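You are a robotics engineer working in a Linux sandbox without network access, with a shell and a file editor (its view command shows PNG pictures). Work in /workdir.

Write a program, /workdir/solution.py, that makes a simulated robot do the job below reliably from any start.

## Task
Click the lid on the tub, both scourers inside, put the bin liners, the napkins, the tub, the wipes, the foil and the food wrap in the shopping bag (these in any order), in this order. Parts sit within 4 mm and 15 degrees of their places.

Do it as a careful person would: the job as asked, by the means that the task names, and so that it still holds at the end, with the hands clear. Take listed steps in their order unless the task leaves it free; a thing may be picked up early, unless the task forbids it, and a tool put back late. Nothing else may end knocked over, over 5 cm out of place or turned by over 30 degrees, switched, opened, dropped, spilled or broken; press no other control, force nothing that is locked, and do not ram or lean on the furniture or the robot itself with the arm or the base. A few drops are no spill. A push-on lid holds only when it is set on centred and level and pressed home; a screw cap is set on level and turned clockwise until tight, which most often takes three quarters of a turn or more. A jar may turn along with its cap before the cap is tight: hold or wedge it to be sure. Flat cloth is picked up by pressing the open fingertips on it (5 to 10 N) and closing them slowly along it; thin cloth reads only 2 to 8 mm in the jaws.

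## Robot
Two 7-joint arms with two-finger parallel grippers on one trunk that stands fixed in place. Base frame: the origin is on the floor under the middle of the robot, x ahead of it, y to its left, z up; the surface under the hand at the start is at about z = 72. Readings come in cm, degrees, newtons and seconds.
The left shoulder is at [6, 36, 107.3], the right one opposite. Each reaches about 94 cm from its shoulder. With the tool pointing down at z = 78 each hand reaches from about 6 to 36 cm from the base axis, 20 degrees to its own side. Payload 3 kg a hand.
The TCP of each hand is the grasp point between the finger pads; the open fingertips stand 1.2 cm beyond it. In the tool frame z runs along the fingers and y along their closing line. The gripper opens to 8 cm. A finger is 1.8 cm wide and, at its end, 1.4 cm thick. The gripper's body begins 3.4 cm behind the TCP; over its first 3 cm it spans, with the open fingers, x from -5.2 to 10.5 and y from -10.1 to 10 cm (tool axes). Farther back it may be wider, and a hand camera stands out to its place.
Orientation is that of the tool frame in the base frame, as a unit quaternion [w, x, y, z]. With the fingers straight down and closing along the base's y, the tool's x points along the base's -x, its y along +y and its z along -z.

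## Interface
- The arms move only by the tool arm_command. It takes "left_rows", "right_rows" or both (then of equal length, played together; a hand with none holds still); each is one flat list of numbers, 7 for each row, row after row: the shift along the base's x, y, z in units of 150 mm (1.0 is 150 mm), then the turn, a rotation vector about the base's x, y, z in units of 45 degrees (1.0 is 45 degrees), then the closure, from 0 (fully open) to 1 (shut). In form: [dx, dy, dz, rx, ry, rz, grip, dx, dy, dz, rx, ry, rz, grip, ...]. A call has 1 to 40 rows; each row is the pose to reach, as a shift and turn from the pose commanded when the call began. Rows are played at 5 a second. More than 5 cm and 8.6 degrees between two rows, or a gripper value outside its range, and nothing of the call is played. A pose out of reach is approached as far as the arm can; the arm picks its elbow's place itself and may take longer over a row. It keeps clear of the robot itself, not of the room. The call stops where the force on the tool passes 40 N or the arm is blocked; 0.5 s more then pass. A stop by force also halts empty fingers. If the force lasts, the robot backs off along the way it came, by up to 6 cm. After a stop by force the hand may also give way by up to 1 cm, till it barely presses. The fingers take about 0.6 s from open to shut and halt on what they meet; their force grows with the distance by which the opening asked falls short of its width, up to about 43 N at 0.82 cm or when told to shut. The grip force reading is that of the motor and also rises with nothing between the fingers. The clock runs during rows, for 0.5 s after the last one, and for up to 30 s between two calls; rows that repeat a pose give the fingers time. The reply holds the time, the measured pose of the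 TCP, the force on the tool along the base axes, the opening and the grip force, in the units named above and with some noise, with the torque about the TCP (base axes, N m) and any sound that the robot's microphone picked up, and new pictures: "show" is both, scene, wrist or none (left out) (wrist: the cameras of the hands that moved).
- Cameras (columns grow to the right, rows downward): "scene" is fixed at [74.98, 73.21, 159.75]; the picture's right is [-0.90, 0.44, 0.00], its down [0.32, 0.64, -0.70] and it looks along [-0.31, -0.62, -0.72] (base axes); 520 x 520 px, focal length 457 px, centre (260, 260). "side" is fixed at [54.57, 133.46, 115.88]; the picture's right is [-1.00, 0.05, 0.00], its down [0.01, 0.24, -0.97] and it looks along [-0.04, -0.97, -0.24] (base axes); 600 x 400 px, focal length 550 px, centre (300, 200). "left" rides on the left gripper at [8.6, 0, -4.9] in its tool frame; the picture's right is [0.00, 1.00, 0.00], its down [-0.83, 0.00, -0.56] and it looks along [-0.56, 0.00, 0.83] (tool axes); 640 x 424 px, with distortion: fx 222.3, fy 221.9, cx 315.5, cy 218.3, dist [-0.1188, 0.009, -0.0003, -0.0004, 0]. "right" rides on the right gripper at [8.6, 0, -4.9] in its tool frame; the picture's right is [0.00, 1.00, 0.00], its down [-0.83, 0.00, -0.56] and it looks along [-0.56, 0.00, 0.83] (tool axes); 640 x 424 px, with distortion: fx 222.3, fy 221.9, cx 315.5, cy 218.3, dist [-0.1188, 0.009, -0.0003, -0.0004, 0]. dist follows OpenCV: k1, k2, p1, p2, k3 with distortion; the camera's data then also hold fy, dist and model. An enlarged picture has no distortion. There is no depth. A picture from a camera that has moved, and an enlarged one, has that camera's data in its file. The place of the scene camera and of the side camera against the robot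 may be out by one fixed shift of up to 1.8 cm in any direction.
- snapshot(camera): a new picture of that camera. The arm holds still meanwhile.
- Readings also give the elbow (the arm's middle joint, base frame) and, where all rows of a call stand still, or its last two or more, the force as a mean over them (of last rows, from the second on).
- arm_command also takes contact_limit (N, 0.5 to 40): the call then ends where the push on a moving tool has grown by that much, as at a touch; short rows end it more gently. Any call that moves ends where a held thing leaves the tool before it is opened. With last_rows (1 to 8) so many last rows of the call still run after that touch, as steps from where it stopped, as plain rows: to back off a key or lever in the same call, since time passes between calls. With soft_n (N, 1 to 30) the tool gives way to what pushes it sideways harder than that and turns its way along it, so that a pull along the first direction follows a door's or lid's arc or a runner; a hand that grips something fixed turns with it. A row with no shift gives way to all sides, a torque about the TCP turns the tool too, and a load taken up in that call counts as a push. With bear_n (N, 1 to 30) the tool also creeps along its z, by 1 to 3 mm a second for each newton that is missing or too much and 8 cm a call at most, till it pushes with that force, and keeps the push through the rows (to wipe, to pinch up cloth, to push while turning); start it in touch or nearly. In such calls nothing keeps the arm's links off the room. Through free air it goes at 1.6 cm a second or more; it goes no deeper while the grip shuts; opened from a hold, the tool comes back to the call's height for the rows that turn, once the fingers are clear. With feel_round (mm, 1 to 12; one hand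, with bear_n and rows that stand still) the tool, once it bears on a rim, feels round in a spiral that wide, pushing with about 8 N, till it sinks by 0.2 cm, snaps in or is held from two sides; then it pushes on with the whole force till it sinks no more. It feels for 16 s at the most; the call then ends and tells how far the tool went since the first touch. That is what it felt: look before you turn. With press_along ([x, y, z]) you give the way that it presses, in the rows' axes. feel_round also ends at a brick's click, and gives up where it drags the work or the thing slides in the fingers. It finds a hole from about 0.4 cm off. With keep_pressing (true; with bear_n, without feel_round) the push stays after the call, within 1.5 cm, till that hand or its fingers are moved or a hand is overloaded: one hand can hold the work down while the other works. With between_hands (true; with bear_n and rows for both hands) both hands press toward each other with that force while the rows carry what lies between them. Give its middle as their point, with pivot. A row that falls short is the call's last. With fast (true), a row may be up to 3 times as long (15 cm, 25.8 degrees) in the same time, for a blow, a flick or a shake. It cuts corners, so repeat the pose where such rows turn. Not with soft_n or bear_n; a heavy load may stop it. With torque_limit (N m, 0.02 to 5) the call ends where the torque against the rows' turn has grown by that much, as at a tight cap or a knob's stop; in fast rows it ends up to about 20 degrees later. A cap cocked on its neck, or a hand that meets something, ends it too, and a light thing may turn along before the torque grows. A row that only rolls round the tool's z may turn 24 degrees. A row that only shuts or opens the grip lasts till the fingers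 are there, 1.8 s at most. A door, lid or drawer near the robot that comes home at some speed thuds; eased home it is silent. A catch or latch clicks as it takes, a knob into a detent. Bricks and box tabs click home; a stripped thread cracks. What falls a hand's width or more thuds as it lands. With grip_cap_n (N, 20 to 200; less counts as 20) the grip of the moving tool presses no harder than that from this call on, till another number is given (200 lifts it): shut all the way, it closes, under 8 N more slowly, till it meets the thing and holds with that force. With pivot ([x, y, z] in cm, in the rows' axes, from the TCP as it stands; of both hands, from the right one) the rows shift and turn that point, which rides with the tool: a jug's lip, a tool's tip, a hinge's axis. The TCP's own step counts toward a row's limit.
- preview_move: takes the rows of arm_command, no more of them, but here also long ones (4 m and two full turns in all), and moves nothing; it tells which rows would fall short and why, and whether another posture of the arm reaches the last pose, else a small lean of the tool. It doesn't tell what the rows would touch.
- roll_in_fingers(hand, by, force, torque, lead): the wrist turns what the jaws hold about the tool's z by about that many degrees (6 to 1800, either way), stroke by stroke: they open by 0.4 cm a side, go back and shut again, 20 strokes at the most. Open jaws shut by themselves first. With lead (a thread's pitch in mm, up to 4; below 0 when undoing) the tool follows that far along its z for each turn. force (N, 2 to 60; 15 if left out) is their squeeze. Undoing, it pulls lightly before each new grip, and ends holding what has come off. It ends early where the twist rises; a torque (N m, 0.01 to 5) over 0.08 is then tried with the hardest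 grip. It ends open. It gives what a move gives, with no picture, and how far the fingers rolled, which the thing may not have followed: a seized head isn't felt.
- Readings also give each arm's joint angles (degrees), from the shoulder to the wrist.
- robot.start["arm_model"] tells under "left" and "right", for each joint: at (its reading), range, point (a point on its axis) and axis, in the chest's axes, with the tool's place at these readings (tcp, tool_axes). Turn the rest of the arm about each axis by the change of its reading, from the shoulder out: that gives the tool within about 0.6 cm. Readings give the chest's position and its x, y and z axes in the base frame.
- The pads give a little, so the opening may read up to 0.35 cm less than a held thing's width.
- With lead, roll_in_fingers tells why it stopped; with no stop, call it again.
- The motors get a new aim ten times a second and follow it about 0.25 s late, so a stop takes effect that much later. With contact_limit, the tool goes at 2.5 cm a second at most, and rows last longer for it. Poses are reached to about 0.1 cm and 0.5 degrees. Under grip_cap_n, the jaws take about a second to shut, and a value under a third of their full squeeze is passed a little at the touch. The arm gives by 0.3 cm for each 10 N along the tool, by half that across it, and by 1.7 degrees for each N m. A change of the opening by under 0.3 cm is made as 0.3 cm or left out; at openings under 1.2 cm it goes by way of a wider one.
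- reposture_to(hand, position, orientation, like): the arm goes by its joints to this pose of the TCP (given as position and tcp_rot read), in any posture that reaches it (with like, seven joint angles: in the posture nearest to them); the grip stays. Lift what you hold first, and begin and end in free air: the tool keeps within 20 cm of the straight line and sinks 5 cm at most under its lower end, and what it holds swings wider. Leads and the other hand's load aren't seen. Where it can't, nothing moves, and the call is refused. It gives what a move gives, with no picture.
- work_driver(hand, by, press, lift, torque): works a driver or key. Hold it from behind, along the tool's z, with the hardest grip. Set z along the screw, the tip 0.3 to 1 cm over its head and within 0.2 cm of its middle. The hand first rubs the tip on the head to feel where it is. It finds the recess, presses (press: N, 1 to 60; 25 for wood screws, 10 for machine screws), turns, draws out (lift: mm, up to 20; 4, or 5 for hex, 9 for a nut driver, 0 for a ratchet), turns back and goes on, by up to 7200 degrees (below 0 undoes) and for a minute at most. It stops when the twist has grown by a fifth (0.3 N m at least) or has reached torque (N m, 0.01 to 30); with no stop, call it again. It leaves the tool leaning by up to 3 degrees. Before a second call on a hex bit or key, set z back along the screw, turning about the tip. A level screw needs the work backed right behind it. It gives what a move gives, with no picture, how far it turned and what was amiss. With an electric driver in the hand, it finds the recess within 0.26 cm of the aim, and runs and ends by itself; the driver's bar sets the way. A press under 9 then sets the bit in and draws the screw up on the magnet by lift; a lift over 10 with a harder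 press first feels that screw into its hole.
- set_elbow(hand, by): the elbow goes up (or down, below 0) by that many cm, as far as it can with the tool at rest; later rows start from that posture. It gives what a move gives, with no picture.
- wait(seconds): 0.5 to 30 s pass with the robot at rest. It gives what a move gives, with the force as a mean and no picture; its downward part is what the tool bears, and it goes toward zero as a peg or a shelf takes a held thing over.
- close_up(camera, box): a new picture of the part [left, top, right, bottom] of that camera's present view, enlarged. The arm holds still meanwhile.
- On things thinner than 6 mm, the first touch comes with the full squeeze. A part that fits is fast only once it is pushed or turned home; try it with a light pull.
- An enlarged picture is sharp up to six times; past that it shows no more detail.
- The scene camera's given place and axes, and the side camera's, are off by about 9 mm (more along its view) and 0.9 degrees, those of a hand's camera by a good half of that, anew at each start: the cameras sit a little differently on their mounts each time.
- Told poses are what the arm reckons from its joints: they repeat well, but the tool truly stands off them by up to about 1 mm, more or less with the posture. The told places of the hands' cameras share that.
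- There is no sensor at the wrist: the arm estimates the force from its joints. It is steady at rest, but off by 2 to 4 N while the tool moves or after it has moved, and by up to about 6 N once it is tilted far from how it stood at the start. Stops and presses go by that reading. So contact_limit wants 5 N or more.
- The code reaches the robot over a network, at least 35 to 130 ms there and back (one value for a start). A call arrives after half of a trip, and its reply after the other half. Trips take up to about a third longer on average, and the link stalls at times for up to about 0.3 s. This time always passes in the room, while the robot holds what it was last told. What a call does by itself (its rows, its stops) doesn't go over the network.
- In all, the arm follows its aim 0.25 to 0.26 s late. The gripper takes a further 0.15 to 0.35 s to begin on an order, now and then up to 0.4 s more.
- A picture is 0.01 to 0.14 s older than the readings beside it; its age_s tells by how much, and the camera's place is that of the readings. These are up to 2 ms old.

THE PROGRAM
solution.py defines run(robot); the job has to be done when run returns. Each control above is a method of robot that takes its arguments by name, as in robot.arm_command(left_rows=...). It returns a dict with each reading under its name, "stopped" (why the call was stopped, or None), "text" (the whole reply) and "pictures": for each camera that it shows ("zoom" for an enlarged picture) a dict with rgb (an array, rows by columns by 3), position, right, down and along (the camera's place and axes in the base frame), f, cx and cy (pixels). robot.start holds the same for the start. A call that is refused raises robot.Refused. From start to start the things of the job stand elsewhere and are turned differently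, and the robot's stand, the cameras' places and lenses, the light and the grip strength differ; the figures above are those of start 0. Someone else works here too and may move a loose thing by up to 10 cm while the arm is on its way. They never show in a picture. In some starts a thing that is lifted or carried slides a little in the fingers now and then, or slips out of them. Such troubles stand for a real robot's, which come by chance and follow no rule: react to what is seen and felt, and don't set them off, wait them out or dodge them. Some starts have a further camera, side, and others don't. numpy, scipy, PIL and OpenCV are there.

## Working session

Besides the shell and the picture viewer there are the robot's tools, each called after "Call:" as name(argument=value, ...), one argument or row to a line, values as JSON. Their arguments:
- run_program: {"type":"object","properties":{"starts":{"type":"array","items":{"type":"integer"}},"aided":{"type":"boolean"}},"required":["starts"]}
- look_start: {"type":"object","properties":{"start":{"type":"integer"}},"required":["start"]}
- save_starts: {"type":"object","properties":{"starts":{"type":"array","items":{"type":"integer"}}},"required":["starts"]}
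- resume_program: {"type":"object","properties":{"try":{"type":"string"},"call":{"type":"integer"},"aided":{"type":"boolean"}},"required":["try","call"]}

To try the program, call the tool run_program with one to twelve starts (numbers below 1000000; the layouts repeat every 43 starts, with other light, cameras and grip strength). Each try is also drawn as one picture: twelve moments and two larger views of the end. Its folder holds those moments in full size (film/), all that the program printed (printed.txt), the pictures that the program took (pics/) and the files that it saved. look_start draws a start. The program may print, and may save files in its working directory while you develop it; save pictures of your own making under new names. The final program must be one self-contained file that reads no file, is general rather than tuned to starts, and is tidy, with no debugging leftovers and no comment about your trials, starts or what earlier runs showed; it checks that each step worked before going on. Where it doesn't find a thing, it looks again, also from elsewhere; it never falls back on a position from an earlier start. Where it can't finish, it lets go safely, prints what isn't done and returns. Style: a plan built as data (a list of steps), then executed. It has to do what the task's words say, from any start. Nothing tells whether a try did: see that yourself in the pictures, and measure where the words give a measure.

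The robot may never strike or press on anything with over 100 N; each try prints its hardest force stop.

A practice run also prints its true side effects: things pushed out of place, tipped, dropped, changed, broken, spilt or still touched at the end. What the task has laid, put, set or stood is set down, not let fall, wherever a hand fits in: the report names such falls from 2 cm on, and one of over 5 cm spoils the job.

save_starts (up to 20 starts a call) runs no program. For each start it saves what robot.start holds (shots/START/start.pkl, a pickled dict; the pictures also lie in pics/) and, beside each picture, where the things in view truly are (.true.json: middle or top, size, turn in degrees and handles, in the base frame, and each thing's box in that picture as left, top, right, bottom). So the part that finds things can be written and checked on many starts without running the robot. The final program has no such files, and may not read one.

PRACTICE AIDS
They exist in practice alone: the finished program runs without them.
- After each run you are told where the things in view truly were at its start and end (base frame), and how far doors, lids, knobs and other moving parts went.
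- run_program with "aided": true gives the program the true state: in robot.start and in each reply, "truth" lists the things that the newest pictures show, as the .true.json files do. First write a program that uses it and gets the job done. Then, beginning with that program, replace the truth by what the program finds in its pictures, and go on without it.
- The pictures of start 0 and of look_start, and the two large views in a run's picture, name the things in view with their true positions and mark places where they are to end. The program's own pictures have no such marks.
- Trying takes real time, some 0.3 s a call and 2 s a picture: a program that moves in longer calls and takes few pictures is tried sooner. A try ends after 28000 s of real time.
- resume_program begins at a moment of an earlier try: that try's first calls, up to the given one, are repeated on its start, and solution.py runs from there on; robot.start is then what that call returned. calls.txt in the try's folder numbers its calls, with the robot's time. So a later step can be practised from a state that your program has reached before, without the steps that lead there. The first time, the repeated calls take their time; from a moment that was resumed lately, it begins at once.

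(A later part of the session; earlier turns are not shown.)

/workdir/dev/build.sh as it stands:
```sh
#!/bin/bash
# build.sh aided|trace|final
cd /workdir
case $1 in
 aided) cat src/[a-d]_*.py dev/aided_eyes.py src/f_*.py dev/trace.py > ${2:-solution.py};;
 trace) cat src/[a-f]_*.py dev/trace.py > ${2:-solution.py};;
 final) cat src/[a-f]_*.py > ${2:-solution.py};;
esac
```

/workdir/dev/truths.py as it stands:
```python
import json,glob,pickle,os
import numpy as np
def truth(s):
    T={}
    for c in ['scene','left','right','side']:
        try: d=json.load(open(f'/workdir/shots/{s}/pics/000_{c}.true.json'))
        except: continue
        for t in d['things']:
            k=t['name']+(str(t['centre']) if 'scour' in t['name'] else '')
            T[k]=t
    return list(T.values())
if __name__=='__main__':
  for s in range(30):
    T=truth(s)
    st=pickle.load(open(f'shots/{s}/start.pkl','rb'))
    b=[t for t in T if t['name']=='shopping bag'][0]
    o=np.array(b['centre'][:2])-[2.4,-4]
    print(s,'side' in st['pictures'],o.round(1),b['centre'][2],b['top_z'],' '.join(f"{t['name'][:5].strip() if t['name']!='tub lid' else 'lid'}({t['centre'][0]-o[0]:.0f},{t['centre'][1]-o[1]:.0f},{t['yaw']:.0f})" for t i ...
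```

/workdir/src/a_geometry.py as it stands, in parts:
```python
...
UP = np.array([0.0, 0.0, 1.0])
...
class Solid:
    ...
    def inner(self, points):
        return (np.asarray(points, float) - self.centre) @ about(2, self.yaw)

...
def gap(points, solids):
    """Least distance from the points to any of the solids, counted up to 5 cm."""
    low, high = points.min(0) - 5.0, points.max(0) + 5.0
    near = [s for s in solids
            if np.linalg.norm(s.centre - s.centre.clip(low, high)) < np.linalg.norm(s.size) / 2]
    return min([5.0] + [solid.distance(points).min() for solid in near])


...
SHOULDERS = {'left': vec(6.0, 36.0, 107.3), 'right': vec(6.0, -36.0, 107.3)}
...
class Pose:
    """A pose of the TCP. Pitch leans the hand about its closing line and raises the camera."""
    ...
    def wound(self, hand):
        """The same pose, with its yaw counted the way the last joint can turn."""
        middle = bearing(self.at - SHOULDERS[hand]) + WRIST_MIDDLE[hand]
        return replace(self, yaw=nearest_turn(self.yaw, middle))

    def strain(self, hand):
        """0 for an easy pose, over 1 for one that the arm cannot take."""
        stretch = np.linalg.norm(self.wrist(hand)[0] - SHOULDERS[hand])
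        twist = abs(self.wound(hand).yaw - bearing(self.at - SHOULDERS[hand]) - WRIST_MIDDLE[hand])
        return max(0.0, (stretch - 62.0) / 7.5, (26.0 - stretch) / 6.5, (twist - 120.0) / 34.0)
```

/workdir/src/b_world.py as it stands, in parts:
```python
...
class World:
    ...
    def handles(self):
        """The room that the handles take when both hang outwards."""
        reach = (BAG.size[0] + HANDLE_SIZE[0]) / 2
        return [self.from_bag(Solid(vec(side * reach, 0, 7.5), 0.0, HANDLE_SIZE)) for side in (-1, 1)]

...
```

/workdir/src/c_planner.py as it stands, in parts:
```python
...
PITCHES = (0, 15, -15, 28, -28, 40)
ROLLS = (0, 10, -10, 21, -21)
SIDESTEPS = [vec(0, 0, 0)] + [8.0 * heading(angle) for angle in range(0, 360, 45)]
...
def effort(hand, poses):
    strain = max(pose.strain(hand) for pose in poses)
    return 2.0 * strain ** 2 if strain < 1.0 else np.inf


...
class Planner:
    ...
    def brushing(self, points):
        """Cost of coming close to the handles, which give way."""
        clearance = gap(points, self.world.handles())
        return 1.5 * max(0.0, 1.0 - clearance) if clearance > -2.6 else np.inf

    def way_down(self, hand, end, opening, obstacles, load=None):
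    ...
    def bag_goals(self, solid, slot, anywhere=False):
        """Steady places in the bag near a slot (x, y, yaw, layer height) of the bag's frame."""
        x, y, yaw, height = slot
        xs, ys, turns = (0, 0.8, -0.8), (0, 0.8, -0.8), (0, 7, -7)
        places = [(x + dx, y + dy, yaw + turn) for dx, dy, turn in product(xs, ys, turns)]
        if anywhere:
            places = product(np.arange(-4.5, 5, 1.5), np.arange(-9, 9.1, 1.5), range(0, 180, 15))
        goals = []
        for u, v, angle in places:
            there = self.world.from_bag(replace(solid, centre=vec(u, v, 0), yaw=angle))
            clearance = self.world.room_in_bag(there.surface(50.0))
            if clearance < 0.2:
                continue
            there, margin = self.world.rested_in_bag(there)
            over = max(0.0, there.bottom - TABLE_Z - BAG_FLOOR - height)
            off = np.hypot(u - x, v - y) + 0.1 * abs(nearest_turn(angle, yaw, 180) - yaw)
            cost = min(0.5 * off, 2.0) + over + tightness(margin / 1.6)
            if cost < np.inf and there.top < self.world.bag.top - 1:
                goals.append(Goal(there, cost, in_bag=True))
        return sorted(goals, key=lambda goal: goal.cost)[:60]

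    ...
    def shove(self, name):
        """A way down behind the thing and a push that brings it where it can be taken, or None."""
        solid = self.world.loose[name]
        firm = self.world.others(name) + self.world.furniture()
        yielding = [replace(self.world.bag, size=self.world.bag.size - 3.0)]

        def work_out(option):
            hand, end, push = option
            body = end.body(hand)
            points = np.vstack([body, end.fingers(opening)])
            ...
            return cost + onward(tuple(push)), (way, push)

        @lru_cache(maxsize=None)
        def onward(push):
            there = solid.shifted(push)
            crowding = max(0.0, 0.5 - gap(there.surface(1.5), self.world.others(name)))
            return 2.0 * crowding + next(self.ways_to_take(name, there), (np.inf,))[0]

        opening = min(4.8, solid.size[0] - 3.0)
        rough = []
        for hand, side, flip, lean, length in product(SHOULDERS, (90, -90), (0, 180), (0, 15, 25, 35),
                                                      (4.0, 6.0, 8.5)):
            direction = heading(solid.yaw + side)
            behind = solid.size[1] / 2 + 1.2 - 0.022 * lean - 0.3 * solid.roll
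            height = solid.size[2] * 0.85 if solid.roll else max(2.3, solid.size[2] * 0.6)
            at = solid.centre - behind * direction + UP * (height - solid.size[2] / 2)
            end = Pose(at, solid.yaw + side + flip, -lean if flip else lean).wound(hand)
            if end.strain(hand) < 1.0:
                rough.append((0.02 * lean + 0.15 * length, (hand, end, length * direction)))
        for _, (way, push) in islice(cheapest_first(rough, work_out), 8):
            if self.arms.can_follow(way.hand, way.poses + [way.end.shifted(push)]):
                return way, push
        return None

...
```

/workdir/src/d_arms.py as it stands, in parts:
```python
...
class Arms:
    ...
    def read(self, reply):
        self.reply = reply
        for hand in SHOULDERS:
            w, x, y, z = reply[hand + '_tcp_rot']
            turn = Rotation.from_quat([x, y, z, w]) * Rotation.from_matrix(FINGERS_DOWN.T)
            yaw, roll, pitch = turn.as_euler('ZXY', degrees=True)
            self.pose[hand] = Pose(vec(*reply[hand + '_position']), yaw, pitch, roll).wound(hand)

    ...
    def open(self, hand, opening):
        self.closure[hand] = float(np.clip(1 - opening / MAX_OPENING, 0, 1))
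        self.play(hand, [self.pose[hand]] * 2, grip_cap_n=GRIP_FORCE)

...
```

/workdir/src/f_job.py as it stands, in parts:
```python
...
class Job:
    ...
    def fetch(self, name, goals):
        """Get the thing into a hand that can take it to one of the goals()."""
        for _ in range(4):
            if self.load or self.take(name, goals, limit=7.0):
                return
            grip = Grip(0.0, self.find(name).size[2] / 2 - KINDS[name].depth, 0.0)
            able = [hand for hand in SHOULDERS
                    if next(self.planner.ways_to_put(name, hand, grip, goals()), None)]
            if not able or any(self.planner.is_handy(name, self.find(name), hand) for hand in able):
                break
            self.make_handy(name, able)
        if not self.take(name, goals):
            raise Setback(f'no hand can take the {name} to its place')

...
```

```bash
cd /workdir; sed -i 's/return 2.0 \* strain \*\* 2 if/return 2.0 * strain ** 6 if/' src/c_planner.py
cat > dev/mocksum.sh <<'EOF'
#!/bin/bash
for s in "$@"; do echo "--- $s"; grep -E 'Setback|shove|free_spots|Not done|handle_arc|None' /tmp/mock/$s/log.txt | cut -c1-170; grep placement /tmp/mock/$s/log.txt | uniq -f 4 -w 12 | awk '{printf "%s:%s ", $5, $0 ~ /c[0-9]/ ? substr($0, match($0,/ c[0-9]/)+2,3) : "-"} END {print ""}'; done
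EOF
chmod +x dev/mocksum.sh; export OMP_NUM_THREADS=1 OPENBLAS_NUM_THREADS=1; (python3 dev/mock.py $(seq 0 14) > /tmp/m1.txt 2>&1 & sleep 2; python3 dev/mock.py $(seq 15 29) > /tmp/m2.txt 2>&1; wait); grep -hE 'Error|Trace|cpu|end|start' /tmp/m1.txt /tmp/m2.txt | tr '\n' ' '; dev/mocksum.sh $(seq 0 29)
```

```text
--- start 0 end 296.6 cpu 13.6 --- start 1 end 298.4 cpu 22.1 --- start 2 end 192.2 cpu 15.0 --- start 3 end 284.0 cpu 46.4 --- start 4 end 300.8 cpu 11.2 --- start 5 end 319.6 cpu 29.4 --- start 6 end 299.4 cpu 14.4 --- start 7 end 296.0 cpu 13.1 --- start 8 end 295.0 cpu 16.0 --- start 9 end 264.0 cpu 14.2 --- start 10 end 303.6 cpu 18.5 --- start 11 end 317.4 cpu 17.4 --- start 12 end 349.4 cpu 16.4 --- start 13 end 312.2 cpu 14.0 --- start 14 end 361.8 cpu 20.4 --- start 15 end 320.2 cpu 18.1 --- start 16 end 312.8 cpu 21.8 --- start 17 end 353.0 cpu 27.7 --- start 18 end 310.6 cpu 18.4 --- start 19 end 314.2 cpu 14.8 --- start 20 end 323.4 cpu 23.8 --- start 21 end 339.6 cpu 22.2 --- start 22 end 312.6 cpu 18.9 --- start 23 end 349.6 cpu 42.2 --- start 24 end 328.4 cpu 15.2 --- start 25 end 290.0 cpu 11.8 --- start 26 end 320.4 cpu 15.1 --- start 27 end 47.0 cpu 4.8 --- start 28 end 319.4 cpu 20.9 --- start 29 end 328.8 cpu 20.2 --- 0
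#74 t=80.2 handle_arc 0.0s left [55.7 -4.  87. ] y-90 p0 r-20 [29.7 -4.  88. ] y-90 p0 r0
first:0.2 second:0.2 lid:0.4 food:0.9 bin:2.9 foil:3.2 closed:0.6 napkins:0.6 wipes:0.6 
--- 1
#82 t=91.6 handle_arc 0.0s left [ 45.7 -14.   87. ] y-90 p0 r-20 [ 19.7 -14.   88. ] y-90 p0 r0
first:0.2 second:0.2 lid:0.2 food:0.9 bin:2.9 foil:3.3 closed:0.4 napkins:0.5 wipes:0.5 
--- 2
#74 t=79.2 handle_arc 0.0s left [65.7  6.  87. ] y-90 p0 r-20 [39.7  6.  88. ] y-90 p0 r0
#109 t=129.4 transfer 0.0s bin liners None
#109 t=129.4 free_spots 0.5s bin liners ['left', 'right'] 80
#109 t=129.4 transfer 0.0s bin liners None
#109 t=129.4 shove 0.0s bin liners None None
#109 t=129.4 PRINT Setback: no hand can get at the bin liners
#118 t=142.6 transfer 0.0s bin liners None
#118 t=142.6 free_spots 0.5s bin liners ['left', 'right'] 80
#118 t=142.6 transfer 0.0s bin liners None
#118 t=142.6 shove 0.0s bin liners None None
#118 t=142.6 PRINT Setback: no hand can get at the bin liners
#127 t=155.0 transfer 0.0s bin liners None
#127 t=155.0 free_spots 0.5s bin liners ['left', 'right'] 80
#127 t=155.0 transfer 0.0s bin liners None
#127 t=155.0 shove 0.0s bin liners None None
#127 t=155.0 PRINT Setback: no hand can get at the bin liners
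#136 t=167.4 transfer 0.0s bin liners None
#136 t=167.4 free_spots 0.6s bin liners ['left', 'right'] 80
#136 t=167.4 transfer 0.0s bin liners None
#136 t=167.4 shove 0.0s bin liners None None
#136 t=167.4 PRINT Setback: no hand can get at the bin liners
#145 t=179.8 transfer 0.0s bin liners None
#145 t=179.8 free_spots 0.5s bin liners ['left', 'right'] 80
#145 t=179.8 transfer 0.0s bin liners None
#145 t=179.8 shove 0.0s bin liners None None
#145 t=179.8 PRINT Setback: no hand can get at the bin liners
#154 t=192.2 transfer 0.0s bin liners None
#154 t=192.2 free_spots 0.5s bin liners ['left', 'right'] 80
#154 t=192.2 transfer 0.0s bin liners None
#154 t=192.2 shove 0.0s bin liners None None
#154 t=192.2 PRINT Setback: no hand can get at the bin liners
#154 t=192.2 PRINT Not done: bag the bin liners; bag the foil; bag the tub; bag the napkins; bag the wipes; withdraw the hands
first:0.1 second:0.1 lid:0.1 food:0.9 
--- 3
#74 t=80.2 handle_arc 0.0s left [50.7 -9.  87. ] y-90 p0 r-20 [24.7 -9.  88. ] y-90 p0 r0
#187 t=230.8 transfer 0.0s napkins None
#187 t=230.8 free_spots 3.4s napkins ['left', 'right'] 80
#187 t=230.8 transfer 0.0s napkins None
#187 t=230.8 shove 0.4s napkins None None
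#187 t=230.8 PRINT Setback: no hand can get at the napkins
#196 t=242.4 transfer 0.0s napkins None
#196 t=242.4 free_spots 3.5s napkins ['left', 'right'] 80
#196 t=242.4 transfer 0.0s napkins None
#196 t=242.4 shove 0.4s napkins None None
#196 t=242.4 PRINT Setback: no hand can get at the napkins
#205 t=252.8 transfer 0.0s napkins None
#205 t=252.8 free_spots 3.5s napkins ['left', 'right'] 80
#205 t=252.8 transfer 0.0s napkins None
#205 t=252.8 shove 0.4s napkins None None
#205 t=252.8 PRINT Setback: no hand can get at the napkins
#214 t=263.2 transfer 0.0s napkins None
#214 t=263.2 free_spots 3.5s napkins ['left', 'right'] 80
#214 t=263.2 transfer 0.0s napkins None
#214 t=263.2 shove 0.4s napkins None None
#214 t=263.2 PRINT Setback: no hand can get at the napkins
#223 t=273.6 transfer 0.0s napkins None
#223 t=273.6 free_spots 3.5s napkins ['left', 'right'] 80
#223 t=273.6 transfer 0.0s napkins None
#223 t=273.6 shove 0.4s napkins None None
#223 t=273.6 PRINT Setback: no hand can get at the napkins
#232 t=284.0 transfer 0.0s napkins None
#232 t=284.0 free_spots 3.5s napkins ['left', 'right'] 80
#232 t=284.0 transfer 0.0s napkins None
#232 t=284.0 shove 0.4s napkins None None
#232 t=284.0 PRINT Setback: no hand can get at the napkins
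#232 t=284.0 PRINT Not done: bag the napkins; bag the wipes; withdraw the hands
first:0.2 second:0.2 lid:0.2 food:0.9 bin:3.0 foil:3.3 closed:0.5 
--- 4
#74 t=82.6 handle_arc 0.0s left [65.7  6.  87. ] y-90 p0 r-20 [39.7  6.  88. ] y-90 p0 r0
first:0.2 second:0.1 lid:0.2 food:1.1 bin:3.0 foil:3.2 closed:0.5 napkins:0.7 wipes:0.8 
--- 5
#8 t=8.6 free_spots 1.0s tub ('left', 'right') 80
#102 t=103.6 handle_arc 0.0s left [ 50.7 -19.   87. ] y-90 p0 r-20 [ 24.7 -19.   88. ] y-90 p0 r0
tub:0.2 first:0.1 second:0.1 lid:0.1 food:1.1 bin:3.0 foil:3.2 closed:0.5 napkins:0.5 wipes:0.6 
--- 6
#74 t=81.8 handle_arc 0.0s left [55.7 -4.  87. ] y-90 p0 r-20 [29.7 -4.  88. ] y-90 p0 r0
first:0.2 second:0.2 lid:0.1 food:0.9 bin:2.9 foil:3.2 closed:0.8 napkins:0.6 wipes:0.5 
--- 7
#74 t=76.4 handle_arc 0.0s left [50.7 -9.  87. ] y-90 p0 r-20 [24.7 -9.  88. ] y-90 p0 r0
first:0.2 second:0.1 lid:0.1 food:1.1 bin:3.0 foil:3.3 closed:0.5 napkins:0.7 wipes:0.5 
--- 8
#78 t=85.6 handle_arc 0.0s left [50.7  1.  87. ] y-90 p0 r-20 [24.7  1.  88. ] y-90 p0 r0
first:0.3 second:0.2 lid:0.3 food:1.0 bin:2.9 foil:4.6 closed:0.6 napkins:1.3 wipes:0.4 
--- 9
#8 t=11.2 free_spots 0.7s tub ('left', 'right') 62
#70 t=77.6 transfer 0.0s lid None
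#70 t=77.6 free_spots 0.5s lid ['left'] 80
#70 t=77.6 transfer 0.0s lid None
#71 t=77.6 shove 0.5s lid left c0.2 [77.  21.3 74.3] y-126 p-15 r0 o4.8 None step[0. 0.] [2.4 3.2 0. ]
#112 t=127.2 handle_arc 0.0s left [65.7  6.  87. ] y-90 p0 r-20 [39.7  6.  88. ] y-90 p0 r0
#172 t=205.8 transfer 0.1s foil None
#172 t=205.8 transfer 0.1s foil None
#172 t=205.8 PRINT Setback: no hand can take the foil to its place
#180 t=214.4 transfer 0.1s foil None
#180 t=214.4 transfer 0.1s foil None
#180 t=214.4 PRINT Setback: no hand can take the foil to its place
#189 t=226.8 transfer 0.1s foil None
#189 t=226.8 transfer 0.1s foil None
#189 t=226.8 PRINT Setback: no hand can take the foil to its place
#198 t=239.2 transfer 0.1s foil None
#198 t=239.2 transfer 0.1s foil None
#198 t=239.2 PRINT Setback: no hand can take the foil to its place
#207 t=251.6 transfer 0.1s foil None
#207 t=251.6 transfer 0.1s foil None
#207 t=251.6 PRINT Setback: no hand can take the foil to its place
#216 t=264.0 transfer 0.1s foil None
#216 t=264.0 transfer 0.1s foil None
#216 t=264.0 PRINT Setback: no hand can take the foil to its place
#216 t=264.0 PRINT Not done: bag the foil; bag the tub; bag the napkins; bag the wipes; withdraw the hands
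tub:0.1 first:0.0 second:0.4 lid:0.2 food:1.0 bin:3.0 
--- 10
#7 t=9.0 free_spots 0.4s tub ('left', 'right') 80
#96 t=103.4 handle_arc 0.0s left [45.7 36.  87. ] y-90 p0 r-20 [19.7 36.  88. ] y0 p45 r0
tub:0.2 first:0.1 second:0.2 lid:0.3 food:1.0 bin:2.9 foil:4.6 closed:1.4 napkins:0.9 wipes:0.4 
--- 11
#74 t=77.6 handle_arc 0.0s left [ 45.7 -14.   87. ] y-90 p0 r-20 [ 19.7 -14.   88. ] y-90 p0 r0
#187 t=230.6 transfer 0.1s napkins None
#187 t=230.6 free_spots 3.0s napkins ['left', 'right'] 80
first:0.1 second:0.1 lid:0.3 food:0.9 bin:2.9 foil:3.4 closed:0.7 napkins:0.3 wipes:0.8 
--- 12
#8 t=10.6 free_spots 0.7s tub ('left', 'right') 80
#102 t=109.8 handle_arc 0.0s right [65.7 -4.  87. ] y90 p0 r20 [39.7 -4.  88. ] y90 p0 r0
#215 t=259.4 transfer 0.1s napkins None
#215 t=259.4 free_spots 0.4s napkins ['left', 'right'] 80
tub:0.3 first:0.1 second:0.2 lid:0.2 food:1.0 bin:2.9 foil:3.2 closed:0.6 napkins:0.4 wipes:1.0 
--- 13
#8 t=9.2 free_spots 0.6s tub ('left', 'right') 80
#8 t=9.2 transfer 0.1s tub None
#9 t=9.2 shove 0.6s tub left c0.0 [53.8 16.6 74.3] y-119 p-25 r0 o4.8 None step[0. 0.] [2.9 5.2 0. ]
#84 t=95.0 handle_arc 0.0s left [55.7 -4.  87. ] y-90 p0 r-20 [29.7 -4.  88. ] y-90 p0 r0
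first:1.0 second:0.1 lid:0.1 food:1.1 bin:3.0 foil:3.2 closed:0.6 napkins:0.6 wipes:0.4 
--- 14
#8 t=9.6 free_spots 0.6s tub ('left', 'right') 80
#50 t=54.6 transfer 0.1s second scourer None
#50 t=54.6 free_spots 0.7s second scourer ['left'] 80
#123 t=143.2 handle_arc 0.0s left [55.7 -4.  87. ] y-90 p0 r-20 [29.7 -4.  88. ] y-90 p0 r0
tub:1.1 first:0.0 second:0.7 lid:0.2 food:0.9 bin:2.9 foil:3.3 closed:0.8 napkins:0.5 wipes:0.4 
--- 15
#74 t=81.6 handle_arc 0.0s right [65.7 -4.  87. ] y90 p0 r20 [39.7 -4.  88. ] y90 p0 r0
#214 t=266.4 transfer 0.2s wipes None
#214 t=266.4 free_spots 0.3s wipes ['left', 'right'] 80
first:0.2 second:0.1 lid:0.2 food:0.9 bin:2.8 foil:3.2 closed:0.6 napkins:0.5 wipes:0.6 
--- 16
#73 t=81.0 handle_arc 0.0s right [ 50.8 -29.   87. ] y90 p0 r20 [ 24.8 -29.   88. ] y0 p45 r0
#107 t=124.6 transfer 0.2s bin liners None
#107 t=124.6 free_spots 0.7s bin liners ['left', 'right'] 80
#107 t=124.6 transfer 0.2s bin liners None
#108 t=124.6 shove 1.0s bin liners left c0.0 [ 46.7 -10.8  76.4] y-85 p-35 r0 o4.8 None step[0. 0.] [-0.5  6.   0. ]
#193 t=234.0 transfer 0.1s napkins None
#193 t=234.0 free_spots 1.0s napkins ['left', 'right'] 80
first:0.3 second:0.2 lid:0.2 food:0.9 bin:2.9 foil:3.3 closed:0.4 napkins:0.4 wipes:0.4 
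--- 17
#8 t=10.2 free_spots 1.4s tub ('left', 'right') 80
#8 t=10.2 transfer 0.1s tub None
#9 t=10.2 shove 1.2s tub left c0.5 [ 42.6 -26.5  74.3] y-80 p-25 r0 o4.8 None step[5.7 5.7] [-1.   5.9  0. ]
#18 t=31.6 free_spots 1.4s tub ('left', 'right') 80
#108 t=127.4 handle_arc 0.0s right [ 45.7 -44.   87. ] y90 p0 r20 [ 19.7 -44.   88. ] y0 p45 r0
#217 t=261.8 transfer 0.1s napkins None
#217 t=261.8 free_spots 2.4s napkins ['right'] 80
tub:0.4 first:0.2 second:0.1 lid:0.1 food:1.1 bin:2.9 foil:3.2 closed:0.5 napkins:0.3 wipes:0.4 
--- 18
#83 t=88.8 handle_arc 0.0s left [50.7  1.  87. ] y-90 p0 r-20 [24.7  1.  88. ] y-90 p0 r0
first:0.1 second:0.3 lid:0.1 food:0.9 bin:3.0 foil:4.4 closed:0.7 napkins:1.0 wipes:0.5 
--- 19
#87 t=91.4 handle_arc 0.0s left [60.7  1.  87. ] y-90 p0 r-20 [34.7  1.  88. ] y-90 p0 r0
first:0.1 second:0.2 lid:0.2 food:1.1 bin:2.9 foil:3.2 closed:0.7 napkins:0.5 wipes:0.6 
--- 20
#8 t=8.4 free_spots 0.6s tub ('left', 'right') 80
#94 t=100.4 handle_arc 0.0s left [45.7 -4.  87. ] y-90 p0 r-20 [19.7 -4.  88. ] y-90 p0 r0
tub:0.2 first:0.1 second:0.4 lid:0.1 food:1.1 bin:3.0 foil:3.4 closed:0.4 napkins:0.6 wipes:0.6 
--- 21
#8 t=9.4 free_spots 0.7s tub ('left', 'right') 80
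#8 t=9.4 transfer 0.0s tub None
#9 t=9.4 shove 1.0s tub left c5.6 [59.5 15.5 74.3] y-189 p-25 r0 o4.8 None step[5.7 5.7] [ 8.4 -1.3  0. ]
#19 t=34.2 free_spots 0.7s tub ('left', 'right') 80
#104 t=126.2 handle_arc 0.0s left [50.7  1.  87. ] y-90 p0 r-20 [24.7  1.  88. ] y-90 p0 r0
tub:1.3 first:0.1 second:0.1 lid:0.2 food:0.9 bin:3.0 foil:4.4 closed:0.5 napkins:0.5 wipes:0.6 
--- 22
#74 t=77.8 handle_arc 0.0s left [45.7 -4.  87. ] y-90 p0 r-20 [19.7 -4.  88. ] y-90 p0 r0
#134 t=156.2 transfer 1.0s foil None
#186 t=226.2 transfer 0.2s napkins None
#186 t=226.2 free_spots 1.0s napkins ['left', 'right'] 80
first:0.3 second:0.2 lid:0.1 food:0.9 bin:2.8 foil:3.4 closed:0.4 napkins:0.3 wipes:0.6 
--- 23
#86 t=91.4 handle_arc 0.0s left [50.7 -9.  87. ] y-90 p0 r-20 [24.7 -9.  88. ] y-90 p0 r0
#122 t=143.2 transfer 3.2s bin liners None
#122 t=143.2 free_spots 4.4s bin liners ['left', 'right'] 80
#219 t=265.0 transfer 0.2s napkins None
#219 t=265.0 free_spots 0.8s napkins ['left', 'right'] 80
first:0.9 second:0.7 lid:0.1 food:1.1 bin:0.3 foil:3.2 closed:0.6 napkins:0.2 wipes:0.4 
--- 24
#8 t=9.2 free_spots 0.4s tub ('left', 'right') 80
#93 t=97.4 handle_arc 0.0s left [55.7 -4.  87. ] y-90 p0 r-20 [29.7 -4.  88. ] y-90 p0 r0
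#232 t=280.4 transfer 0.0s wipes None
#232 t=280.4 free_spots 0.3s wipes ['left', 'right'] 80
#232 t=280.4 transfer 0.0s wipes None
#233 t=280.4 shove 0.2s wipes right c0.1 [ 87.1 -38.   74.3] y-12 p-25 r0 o4.8 None step[0. 0.] [-5.9  1.2  0. ]
tub:0.2 first:0.1 second:0.2 lid:0.2 food:0.9 bin:3.0 foil:3.2 closed:0.5 napkins:0.6 wipes:0.4 
--- 25
#83 t=87.0 handle_arc 0.0s left [50.7  1.  87. ] y-90 p0 r-20 [24.7  1.  88. ] y-90 p0 r0
first:0.1 second:0.1 lid:0.3 food:0.9 bin:3.0 foil:4.4 closed:0.3 napkins:0.6 wipes:0.5 
--- 26
#8 t=9.8 free_spots 0.6s tub ('left', 'right') 57
#97 t=107.2 handle_arc 0.0s right [ 65.7 -14.   87. ] y90 p0 r20 [ 39.7 -14.   88. ] y90 p0 r0
tub:0.2 first:0.2 second:0.2 lid:0.2 food:0.9 bin:3.1 foil:3.2 closed:0.7 napkins:0.5 wipes:0.5 
--- 27
#8 t=9.0 free_spots 0.6s tub ('left', 'right') 80
#8 t=9.0 transfer 0.1s tub None
#8 t=9.0 shove 0.1s tub None None
#8 t=9.0 PRINT Setback: no hand can get at the tub
#15 t=16.6 free_spots 0.6s tub ('left', 'right') 80
#15 t=16.6 transfer 0.1s tub None
#15 t=16.6 shove 0.1s tub None None
#15 t=16.6 PRINT Setback: no hand can get at the tub
#22 t=24.2 free_spots 0.6s tub ('left', 'right') 80
#22 t=24.2 transfer 0.1s tub None
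#22 t=24.2 shove 0.1s tub None None
#22 t=24.2 PRINT Setback: no hand can get at the tub
#29 t=31.8 free_spots 0.6s tub ('left', 'right') 80
#29 t=31.8 transfer 0.1s tub None
#29 t=31.8 shove 0.1s tub None None
#29 t=31.8 PRINT Setback: no hand can get at the tub
#36 t=39.4 free_spots 0.6s tub ('left', 'right') 80
#36 t=39.4 transfer 0.1s tub None
#36 t=39.4 shove 0.1s tub None None
#36 t=39.4 PRINT Setback: no hand can get at the tub
#43 t=47.0 free_spots 0.6s tub ('left', 'right') 80
#43 t=47.0 transfer 0.1s tub None
#43 t=47.0 shove 0.1s tub None None
#43 t=47.0 PRINT Setback: no hand can get at the tub
#43 t=47.0 PRINT Not done: seat the first scourer; seat the second scourer; click the lid on; fold the handle out of the way; bag the food wrap; bag the bin liners; bag t

--- 28
#84 t=94.0 handle_arc 0.0s left [50.7  1.  87. ] y-90 p0 r-20 [24.7  1.  88. ] y-90 p0 r0
#144 t=171.8 transfer 1.3s foil None
first:0.2 second:0.1 lid:0.3 food:0.9 bin:3.0 foil:4.4 closed:0.8 napkins:0.8 wipes:0.4 
--- 29
#56 t=63.4 transfer 0.0s lid None
#56 t=63.4 free_spots 1.7s lid ['left'] 80
#56 t=63.4 transfer 0.0s lid None
#57 t=63.4 shove 0.8s lid left c5.9 [67.9 17.7 74.3] y-170 p-25 r0 o4.8 None step[0. 8.] [3.9 0.7 0. ]
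#94 t=111.6 handle_arc 0.0s left [55.7  6.  87. ] y-90 p0 r-20 [29.7  6.  88. ] y-90 p0 r0
#154 t=190.0 transfer 1.3s foil None
first:0.2 second:0.2 lid:0.1 food:0.9 bin:2.9 foil:4.4 closed:0.8 napkins:0.6 wipes:0.5 
```

```bash
cd /workdir; python3 - <<'EOF'
s=open('src/c_planner.py').read()
s=s.replace("ROLLS = (0, 10, -10, 21, -21)","ROLLS = (0, 10, -10, 20, -20, 29, -29)")
s=s.replace('''        clearance = gap(points, self.world.handles())
        return 1.5 * max(0.0, 1.0 - clearance) if clearance > -2.6 else np.inf
''','''        depth = 0.0
        for handle in self.world.handles():
            level = handle.inner(points[(points[:, 2] > handle.bottom) & (points[:, 2] < handle.top + 3)])
            depth = (handle.size[:2] / 2 + 1.0 - np.abs(level[:, :2])).min(1).max(initial=depth)
        return 0.5 * depth + 0.1 * depth ** 2
''')
s=s.replace("cost = min(0.5 * off, 2.0) + over","cost = min(1.2 * off, 3.0) + over")
s=s.replace('''            at = solid.centre - behind * direction + UP * (height - solid.size[2] / 2)
            end = Pose(at, solid.yaw + side + flip, -lean if flip else lean).wound(hand)
''','''            if name == 'tub':
                behind, height = -0.022 * lean, 2.0
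            at = solid.centre - behind * direction + UP * (height - solid.size[2] / 2)
            end = Pose(at, solid.yaw + side + flip, -lean if flip else lean).wound(hand)
''')
s=s.replace('''        opening = min(4.8, solid.size[0] - 3.0)
''','''        opening = 3.4 if name == 'tub' else min(4.8, solid.size[0] - 3.0)
''')
s=s.replace('''"""A way down behind the thing and a push that brings it where it can be taken, or None."""''','''"""A way down behind the thing, or into the tub's pockets, and a push that frees it."""''')
open('src/c_planner.py','w').write(s)
s=open('src/a_geometry.py').read()
s=s.replace("(stretch - 62.0) / 7.5","(stretch - 62.0) / 9.0")
open('src/a_geometry.py','w').write(s)
s=open('src/f_job.py').read()
s=s.replace("""goals()), None)]
            if not able or any(""","""goals()), None)] or list(SHOULDERS)
            if any(""")
open('src/f_job.py','w').write(s)
EOF
cat > dev/mocksum.sh <<'EOF'
#!/bin/bash
for s in "$@"; do echo "--- $s"; grep -E 'Setback|shove|Not done' /tmp/mock/$s/log.txt | cut -c1-150 | head -4; grep -E 'placement' /tmp/mock/$s/log.txt | uniq -f 4 -w 12 | awk '{printf "%s:%s ", $5, $0 ~ /c[0-9]/ ? substr($0, match($0,/ c[0-9]/)+2,3) : "-"} END {print ""}'; done
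EOF
export OMP_NUM_THREADS=1 OPENBLAS_NUM_THREADS=1; (python3 dev/mock.py 0 2 3 8 9 > /tmp/m1.txt 2>&1 & sleep 2; python3 dev/mock.py 10 21 23 27 29 > /tmp/m2.txt 2>&1; wait); grep -hE 'Error|Trace|cpu|end|start' /tmp/m1.txt /tmp/m2.txt | tr '\n' ' '; dev/mocksum.sh 0 2 3 8 9 10 21 23 27 29; grep placement /tmp/mock/0/log.txt | uniq -f 4 -w 12
```

```text
--- start 0 end 298.8 cpu 14.6 --- start 2 end 192.2 cpu 18.1 --- start 3 end 320.6 cpu 38.8 --- start 8 end 302.8 cpu 17.5 --- start 9 end 351.2 cpu 26.7 --- start 10 end 304.8 cpu 20.1 --- start 21 end 341.6 cpu 24.9 --- start 23 end 333.0 cpu 28.7 --- start 27 end 324.6 cpu 20.7 --- start 29 end 314.8 cpu 23.0 --- 0
first:0.2 second:0.2 lid:0.2 food:1.0 bin:1.6 foil:1.6 closed:0.6 napkins:0.3 wipes:0.5 
--- 2
#109 t=129.4 shove 0.0s bin liners None None
#109 t=129.4 PRINT Setback: no hand can get at the bin liners
#118 t=142.6 shove 0.0s bin liners None None
#118 t=142.6 PRINT Setback: no hand can get at the bin liners
first:0.1 second:0.1 lid:0.1 food:1.1 
--- 3
#188 t=231.4 shove 2.6s napkins right c8.1 [ 61.4 -20.8  74.5] y185 p-25 r0 o4.8 None step[0. 0.] [6.  0.5 0. ]
first:0.2 second:0.2 lid:0.2 food:1.1 bin:1.6 foil:1.6 closed:0.5 napkins:0.4 wipes:0.4 
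--- 8
first:0.3 second:0.2 lid:0.3 food:1.1 bin:1.5 foil:1.6 closed:0.6 napkins:0.3 wipes:0.3 
--- 9
#71 t=77.6 shove 0.4s lid left c0.1 [77.  21.3 74.3] y-126 p-15 r0 o4.8 None step[0. 0.] [3.5 4.9 0. ]
#173 t=206.6 shove 0.6s foil right c0.0 [ 61.6 -15.8  74.5] y91 p-15 r0 o4.8 None step[0. 0.] [ 0.1 -4.   0. ]
#233 t=289.2 shove 0.0s napkins None None
#233 t=289.2 PRINT Setback: no hand can get at the napkins
tub:0.1 first:0.0 second:0.4 lid:0.2 food:1.1 bin:1.6 foil:1.1 closed:0.4 
--- 10
tub:0.2 first:0.1 second:0.2 lid:0.3 food:1.3 bin:1.5 foil:1.4 closed:1.9 napkins:0.8 wipes:0.3 
--- 21
#9 t=9.4 shove 1.0s tub left c5.2 [63.3 14.8 74. ] y-189 p-15 r0 o3.4 None step[0. 0.] [ 5.9 -0.9  0. ]
tub:1.2 first:0.1 second:0.2 lid:0.1 food:1.1 bin:1.6 foil:1.4 closed:0.3 napkins:0.2 wipes:0.5 
--- 23
first:0.4 second:0.7 lid:0.1 food:1.2 bin:1.5 foil:1.4 closed:0.6 napkins:0.2 wipes:0.4 
--- 27
#9 t=9.0 shove 0.8s tub left c0.0 [48.1 -7.7 74. ] y-75 p-15 r0 o3.4 None step[0. 0.] [-1.6  5.8  0. ]
tub:0.5 first:0.2 second:0.4 lid:0.1 food:1.2 bin:1.6 foil:1.4 closed:1.9 napkins:0.3 wipes:0.3 
--- 29
#57 t=63.4 shove 1.1s lid left c7.8 [67.7 17.6 74.3] y-170 p-15 r0 o4.8 None step[0. 0.] [3.9 0.7 0. ]
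first:0.2 second:0.2 lid:0.1 food:1.1 bin:1.5 foil:1.4 closed:0.4 napkins:0.3 wipes:0.4 
#22 t=25.6 placement 0.0s first scourer left c0.2 [78.1 26.7 75.5] y-14 p0 r0 o6.8 0 step[0. 0.]
#41 t=45.6 placement 0.0s second scourer left c0.2 [82.7 25.5 75.5] y-14 p-15 r0 o6.8 0 step[0. 0.]
#60 t=65.6 placement 0.0s lid left c0.2 [80.4 26.1 75.7] y-14 p0 r0 o8.0 0 step[0. 0.]
#98 t=114.2 placement 0.0s food wrap right c1.0 [ 52.1 -10.8  75. ] y39 p15 r-10 o4.9 0 step[-0.1  2.1]
#123 t=144.4 placement 0.0s bin liners left c1.6 [49.   3.9 75.5] y44 p0 r20 o5.9 0 step[ 0.4 -1.2]
#149 t=177.4 placement 0.0s foil right c1.6 [51.7 -3.2 75.6] y42 p0 r0 o4.9 0 step[0. 0.]
#175 t=212.2 placement 0.0s closed tub left c0.6 [48.7 -8.4 78.8] y-203 p0 r0 o6.5 0 step[0.9 1.3]
#203 t=252.4 placement 0.0s napkins right c0.3 [55.8 -1.5 79.7] y0 p0 r0 o6.3 0 step[-1.2 -0.8]
#228 t=280.4 placement 0.0s wipes right c0.5 [51.9 -4.2 83. ] y48 p0 r0 o6.6 0 step[-0.1  0.1]
```

```bash
cd /workdir; dev/build.sh aided
```

```text
(no output)
```

Call:
run_program(
  starts=[0,1,3,8,10,14,17,27],
  aided=true,
)

```text
start 0: the program ran to its end; ended at 411 s after 477 calls; force stops 0; side effects: none; picture: runs/010_start0/film.png
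truly, at the start (base frame, cm): tub middle [80.4, 26.1, 73.0], turned -14.0 degrees; steel scourer middle [61.0, 21.6, 73.7], turned 110.0 degrees; steel scourer middle [43.3, 30.6, 73.7], turned 65.0 degrees; tub lid middle [59.6, 31.8, 73.4], turned -167.0 degrees; bin liners middle [46.6, 45.4, 74.6], turned 151.0 degrees; shopping bag middle [52.4, -4.0, 79.2]; napkins middle [78.6, -22.7, 74.1], turned -133.0 degrees; wipes middle [70.1, -43.5, 73.6], turned -162.0 degrees; foil middle [40.5, -36.4, 74.1], turned 93.0 degrees; food wrap middle [52.7, -37.4, 74.1], turned 159.0 degrees
truly, at the end (base frame, cm): tub middle [80.5, 26.1, 73.0], turned -14.0 degrees; steel scourer middle [78.1, 26.7, 74.1], turned 149.0 degrees; steel scourer middle [82.8, 25.4, 74.1], turned 45.0 degrees; tub lid middle [80.5, 26.1, 74.9], turned 166.0 degrees; bin liners middle [48.7, 3.9, 74.6], turned -47.0 degrees; shopping bag middle [52.5, -4.0, 79.1]; napkins middle [78.6, -22.7, 74.1], turned -133.0 degrees; wipes middle [70.1, -43.5, 73.6], turned -162.0 degrees; foil middle [51.7, -3.2, 74.1], turned -138.0 degrees; food wrap middle [52.5, -11.2, 74.1], turned 129.0 degrees
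clicked True
pinch 0.0
Setback: no hand can take the food wrap to its place
Setback: no hand can take the bin liners to its place
Setback: the fingers met something over the bin liners
Setback: no hand can take the foil to its place
Setback: no hand can take the closed tub to its place
Setback: no hand can take the closed tub to its place
Setback: no hand can take the closed tub to its place
Setback: no hand can take the closed tub to its place
Setback: no hand can take the closed tub to its place
Setback: no hand can take the closed tub to its place
Not done: bag the tub; bag the napkins; bag the wipes; withdraw the hands
end 407.3

start 1: the program ran to its end; ended at 433 s after 488 calls; force stops 0; side effects: none; picture: runs/010_start1/film.png
truly, at the start (base frame, cm): tub middle [35.7, 13.4, 73.0], turned -100.0 degrees; steel scourer middle [30.4, 26.6, 73.7], turned 105.0 degrees; steel scourer middle [66.6, -1.4, 73.7], turned 5.0 degrees; tub lid middle [42.1, 35.1, 73.4], turned -46.0 degrees; bin liners middle [55.2, 22.6, 74.6], turned 106.0 degrees; shopping bag middle [42.4, -14.0, 79.2]; napkins middle [60.9, -35.1, 74.1], turned 3.0 degrees; wipes middle [54.4, -56.8, 73.6], turned 76.0 degrees; foil middle [31.7, -43.5, 74.1], turned -88.0 degrees; food wrap middle [39.5, -47.6, 74.1], turned 171.0 degrees
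truly, at the end (base frame, cm): tub middle [35.8, 13.1, 73.0], turned -100.0 degrees; steel scourer middle [36.2, 15.6, 74.1], turned -178.0 degrees; steel scourer middle [35.3, 10.7, 74.1], turned -5.0 degrees; tub lid middle [38.7, -18.5, 77.7], turned -17.0 degrees; bin liners middle [39.4, -6.3, 74.6], turned -51.0 degrees; shopping bag middle [41.7, -14.0, 79.3]; napkins middle [60.9, -35.1, 74.1], turned 3.0 degrees; wipes middle [54.4, -56.8, 73.6], turned 76.0 degrees; foil middle [41.6, -13.2, 74.1], turned 42.0 degrees; food wrap middle [42.0, -20.7, 74.1], turned 129.0 degrees
clicked False
pinch 1.06
Setback: no hand can take the food wrap to its place
Setback: no hand can take the napkins to its place
Setback: no hand can take the napkins to its place
Setback: no hand can take the napkins to its place
Setback: no hand can take the napkins to its place
Setback: no hand can take the napkins to its place
Setback: no hand can take the napkins to its place
Not done: bag the napkins; bag the wipes; withdraw the hands
end 429.4

start 3: the program ran to its end; ended at 689 s after 521 calls; force stops 0; side effects: shop bag is still touched; picture: runs/010_start3/film.png
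truly, at the start (base frame, cm): tub middle [54.2, 21.0, 73.0], turned -43.0 degrees; steel scourer middle [55.7, 37.4, 73.7], turned 162.0 degrees; steel scourer middle [78.1, 24.3, 73.7], turned 59.0 degrees; tub lid middle [39.7, 34.4, 73.4], turned -147.0 degrees; bin liners middle [71.6, 6.5, 74.6], turned -115.0 degrees; shopping bag middle [47.4, -9.0, 79.2]; napkins middle [64.8, -20.5, 74.1], turned -85.0 degrees; wipes middle [69.2, -47.8, 73.6], turned 65.0 degrees; foil middle [37.1, -40.0, 74.1], turned -81.0 degrees; food wrap middle [46.1, -36.2, 74.1], turned -180.0 degrees
truly, at the end (base frame, cm): tub middle [54.4, 20.8, 73.0], turned -43.0 degrees; steel scourer middle [52.6, 22.5, 74.1], turned 117.0 degrees; steel scourer middle [56.1, 18.9, 74.1], turned 13.0 degrees; tub lid middle [43.5, -13.3, 77.7], turned 164.0 degrees; bin liners middle [43.7, -1.0, 74.6], turned -46.0 degrees; shopping bag middle [46.6, -9.0, 79.1]; napkins middle [68.1, -18.1, 74.1]; wipes middle [69.2, -47.8, 73.6], turned 65.0 degrees; foil middle [46.7, -8.2, 74.1], turned 42.0 degrees; food wrap middle [47.4, -16.2, 74.1], turned 129.0 degrees
clicked True
pinch 0.82
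Setback: no hand can take the food wrap to its place
Setback: the fingers met something over the bin liners
Setback: no hand can take the foil to its place
Setback: the grip on the napkins reads 0.0 cm
Setback: the fingers met something over the napkins
Setback: the grip on the napkins reads 0.19 cm
Setback: the fingers met something over the napkins
Setback: the grip on the napkins reads 0.21 cm
Setback: the grip on the napkins reads 0.61 cm
Not done: bag the napkins; bag the wipes; withdraw the hands
end 689.0

start 8: the program ran to its end; ended at 486 s after 368 calls; force stops 1, the hardest at 41 N; side effects: none; picture: runs/010_start8/film.png
truly, at the start (base frame, cm): tub middle [43.8, 28.5, 73.0], turned -180.0 degrees; steel scourer middle [61.2, 23.3, 73.7], turned 29.0 degrees; steel scourer middle [33.4, 42.9, 73.7], turned -146.0 degrees; tub lid middle [50.0, 41.0, 73.4], turned -89.0 degrees; bin liners middle [63.7, 40.8, 74.6], turned -56.0 degrees; shopping bag middle [47.4, 1.0, 79.2]; napkins middle [73.8, -14.0, 74.1], turned 51.0 degrees; wipes middle [55.9, -36.6, 73.6], turned -34.0 degrees; foil middle [36.2, -40.2, 74.1], turned -85.0 degrees; food wrap middle [43.9, -29.5, 74.1], turned -177.0 degrees
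truly, at the end (base frame, cm): tub middle [44.8, -2.8, 77.4], turned -23.0 degrees; steel scourer middle [42.5, -1.8, 78.4], turned 98.0 degrees; steel scourer middle [47.0, -3.8, 78.4], turned -14.0 degrees; tub lid middle [45.1, -3.0, 79.5], turned 156.0 degrees; bin liners middle [44.1, 9.0, 74.6], turned -49.0 degrees; shopping bag middle [47.2, 1.2, 78.4]; napkins middle [73.6, -14.0, 74.2]; wipes middle [55.9, -36.6, 73.6], turned -34.0 degrees; foil middle [46.9, 1.1, 74.2], turned 43.0 degrees; food wrap middle [46.9, -5.1, 74.1], turned -51.0 degrees
clicked False
pinch 0.0
Setback: no hand can take the foil to its place
Setback: the grip on the napkins reads 1.2 cm
Setback: the fingers met something over the napkins
Setback: the fingers met something over the napkins
Setback: the fingers met something over the napkins
Setback: the grip on the napkins reads 1.4 cm
Setback: the grip on the napkins reads 1.58 cm
Not done: bag the napkins; bag the wipes; withdraw the hands
end 486.2

start 10: the program ran to its end; ended at 415 s after 432 calls; force stops 1, the hardest at 42 N; side effects: none; picture: runs/010_start10/film.png
truly, at the start (base frame, cm): tub middle [38.7, 65.8, 73.0], turned -15.0 degrees; steel scourer middle [50.7, 72.9, 73.7], turned 163.0 degrees; steel scourer middle [41.0, 56.9, 73.7], turned 24.0 degrees; tub lid middle [63.4, 48.4, 73.4], turned 69.0 degrees; bin liners middle [61.8, 77.6, 74.6], turned 129.0 degrees; shopping bag middle [42.4, 36.0, 79.2]; napkins middle [65.8, 6.8, 74.1], turned 78.0 degrees; wipes middle [53.5, 6.9, 73.6], turned 171.0 degrees; foil middle [31.5, 3.5, 74.1], turned -91.0 degrees; food wrap middle [43.9, 1.0, 74.1], turned -1.0 degrees
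truly, at the end (base frame, cm): tub middle [39.1, 32.5, 77.3], turned 165.0 degrees; steel scourer middle [36.7, 33.2, 78.3], turned -29.0 degrees; steel scourer middle [41.4, 31.8, 78.3], turned -84.0 degrees; tub lid middle [39.1, 32.6, 79.2], turned -15.0 degrees; bin liners middle [38.7, 44.0, 74.6], turned -46.0 degrees; shopping bag middle [41.7, 36.0, 79.3]; napkins middle [65.9, 6.8, 74.1]; wipes middle [53.5, 6.9, 73.6], turned 171.0 degrees; foil middle [41.5, 37.0, 74.1], turned -138.0 degrees; food wrap middle [42.5, 28.9, 74.1], turned 129.0 degrees
clicked False
pinch 0.21
Setback: no hand can take the napkins to its place
Setback: the grip on the napkins reads 1.15 cm
Setback: no hand can take the napkins to its place
Setback: no hand can take the napkins to its place
Setback: no hand can take the napkins to its place
Setback: no hand can take the napkins to its place
Not done: bag the napkins; bag the wipes; withdraw the hands
end 411.8

start 14: the program ran to its end; ended at 654 s after 645 calls; force stops 0; side effects: none; picture: runs/010_start14/film.png
truly, at the start (base frame, cm): tub middle [69.6, 9.3, 73.0], turned 56.0 degrees; steel scourer middle [49.3, 32.4, 73.7], turned -153.0 degrees; steel scourer middle [40.4, 15.7, 73.7], turned 147.0 degrees; tub lid middle [68.8, 24.9, 73.4], turned -34.0 degrees; bin liners middle [47.9, 22.5, 74.6], turned -2.0 degrees; shopping bag middle [52.4, -4.0, 79.2]; napkins middle [72.3, -21.6, 74.1], turned -153.0 degrees; wipes middle [68.7, -40.5, 73.6], turned 156.0 degrees; foil middle [43.0, -40.5, 74.1], turned -81.0 degrees; food wrap middle [50.8, -37.7, 74.1], turned -180.0 degrees
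truly, at the end (base frame, cm): tub middle [77.2, 13.5, 73.0], turned 60.0 degrees; steel scourer middle [76.0, 11.5, 74.1], turned -155.0 degrees; steel scourer middle [78.3, 15.6, 74.1], turned -132.0 degrees; tub lid middle [50.2, -4.0, 77.7], turned -135.0 degrees; bin liners middle [48.5, 4.3, 74.6], turned -48.0 degrees; shopping bag middle [51.5, -3.5, 79.3]; napkins middle [72.3, -21.6, 74.1]; wipes middle [68.7, -40.5, 73.6], turned 156.0 degrees; foil middle [51.7, -3.1, 74.1], turned 42.0 degrees; food wrap middle [52.6, -11.2, 74.1], turned 129.0 degrees
Setback: no hand can get at the second scourer
Setback: no hand can take the second scourer to its place
clicked True
pinch 0.2
Setback: no hand can take the food wrap to its place
Setback: no hand can take the bin liners to its place
Setback: no hand can take the foil to its place
Setback: no hand can take the closed tub to its place
Setback: no hand can take the napkins to its place
Setback: the grip on the napkins reads 1.26 cm
Setback: no hand can take the napkins to its place
Setback: no hand can take the napkins to its place
Setback: no hand can take the napkins to its place
Setback: no hand can take the napkins to its place
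Not done: bag the napkins; bag the wipes; withdraw the hands
end 652.8

start 17: the program ran to its end; ended at 559 s after 363 calls; force stops 0; side effects: shop napkins is still touched; tub was let fall 2 cm into its place; picture: runs/010_start17/film.png
truly, at the start (base frame, cm): tub middle [42.0, -23.0, 73.0], turned 10.0 degrees; steel scourer middle [31.4, -20.7, 73.7], turned 47.0 degrees; steel scourer middle [37.2, -9.9, 73.7], turned -94.0 degrees; tub lid middle [55.8, -1.2, 73.4], turned -158.0 degrees; bin liners middle [60.7, -11.9, 74.6], turned -65.0 degrees; shopping bag middle [42.4, -44.0, 79.2]; napkins middle [60.5, -58.9, 74.1], turned 86.0 degrees; wipes middle [56.4, -87.8, 73.6], turned 146.0 degrees; foil middle [31.9, -82.9, 74.1], turned 90.0 degrees; food wrap middle [38.5, -72.6, 74.1], turned -178.0 degrees
truly, at the end (base frame, cm): tub middle [46.9, -14.3, 73.0], turned 26.0 degrees; steel scourer middle [44.8, -15.4, 74.5], turned 126.0 degrees; steel scourer middle [49.2, -13.2, 74.1], turned -99.0 degrees; tub lid middle [38.1, -47.4, 77.7], turned -25.0 degrees; bin liners middle [39.7, -36.6, 74.6], turned -45.0 degrees; shopping bag middle [41.7, -44.2, 79.3]; napkins middle [60.7, -58.9, 73.9]; wipes middle [56.4, -87.8, 73.6], turned 146.0 degrees; foil middle [40.5, -42.5, 74.1], turned 42.0 degrees; food wrap middle [42.3, -50.3, 74.1], turned -51.0 degrees
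clicked True
pinch 0.21
Setback: the grip on the napkins reads 1.44 cm
Setback: the fingers met something over the napkins
Setback: the fingers met something over the napkins
Setback: the fingers met something over the napkins
Setback: the fingers met something over the napkins
Setback: the fingers met something over the napkins
Not done: bag the napkins; bag the wipes; withdraw the hands
end 558.5

start 27: the program ran to its end; ended at 514 s after 352 calls; force stops 0; side effects: none; picture: runs/010_start27/film.png
truly, at the start (base frame, cm): tub middle [48.2, -8.0, 73.0], turned -165.0 degrees; steel scourer middle [63.5, 1.9, 73.7], turned 56.0 degrees; steel scourer middle [34.9, 6.2, 73.7], turned 170.0 degrees; tub lid middle [44.7, 8.9, 73.4], turned 79.0 degrees; bin liners middle [79.1, -10.8, 74.6], turned -62.0 degrees; shopping bag middle [47.5, -29.0, 79.2]; napkins middle [79.0, -39.9, 74.1], turned 33.0 degrees; wipes middle [59.2, -66.0, 73.6], turned 95.0 degrees; foil middle [37.2, -63.1, 74.1], turned 85.0 degrees; food wrap middle [45.5, -62.7, 74.1], turned -176.0 degrees
truly, at the end (base frame, cm): tub middle [52.2, -2.9, 73.0], turned -120.0 degrees; steel scourer middle [53.3, -0.9, 74.1], turned 49.0 degrees; steel scourer middle [50.9, -5.0, 74.1], turned 165.0 degrees; tub lid middle [43.6, -33.2, 77.7], turned 166.0 degrees; bin liners middle [44.3, -21.2, 74.6], turned -46.0 degrees; shopping bag middle [46.4, -28.5, 79.3]; napkins middle [79.0, -39.9, 74.3]; wipes middle [59.2, -66.0, 73.6], turned 95.0 degrees; foil middle [46.8, -28.2, 74.1], turned 42.0 degrees; food wrap middle [47.5, -36.1, 74.1], turned -51.0 degrees
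clicked True
pinch 0.86
Setback: the grip on the napkins reads 1.38 cm
Setback: the grip on the napkins reads 0.99 cm
Setback: the grip on the napkins reads 1.06 cm
Setback: the grip on the napkins reads 0.99 cm
Setback: the grip on the napkins reads 1.02 cm
Setback: the grip on the napkins reads 0.74 cm
Not done: bag the napkins; bag the wipes; withdraw the hands
end 514.0
```

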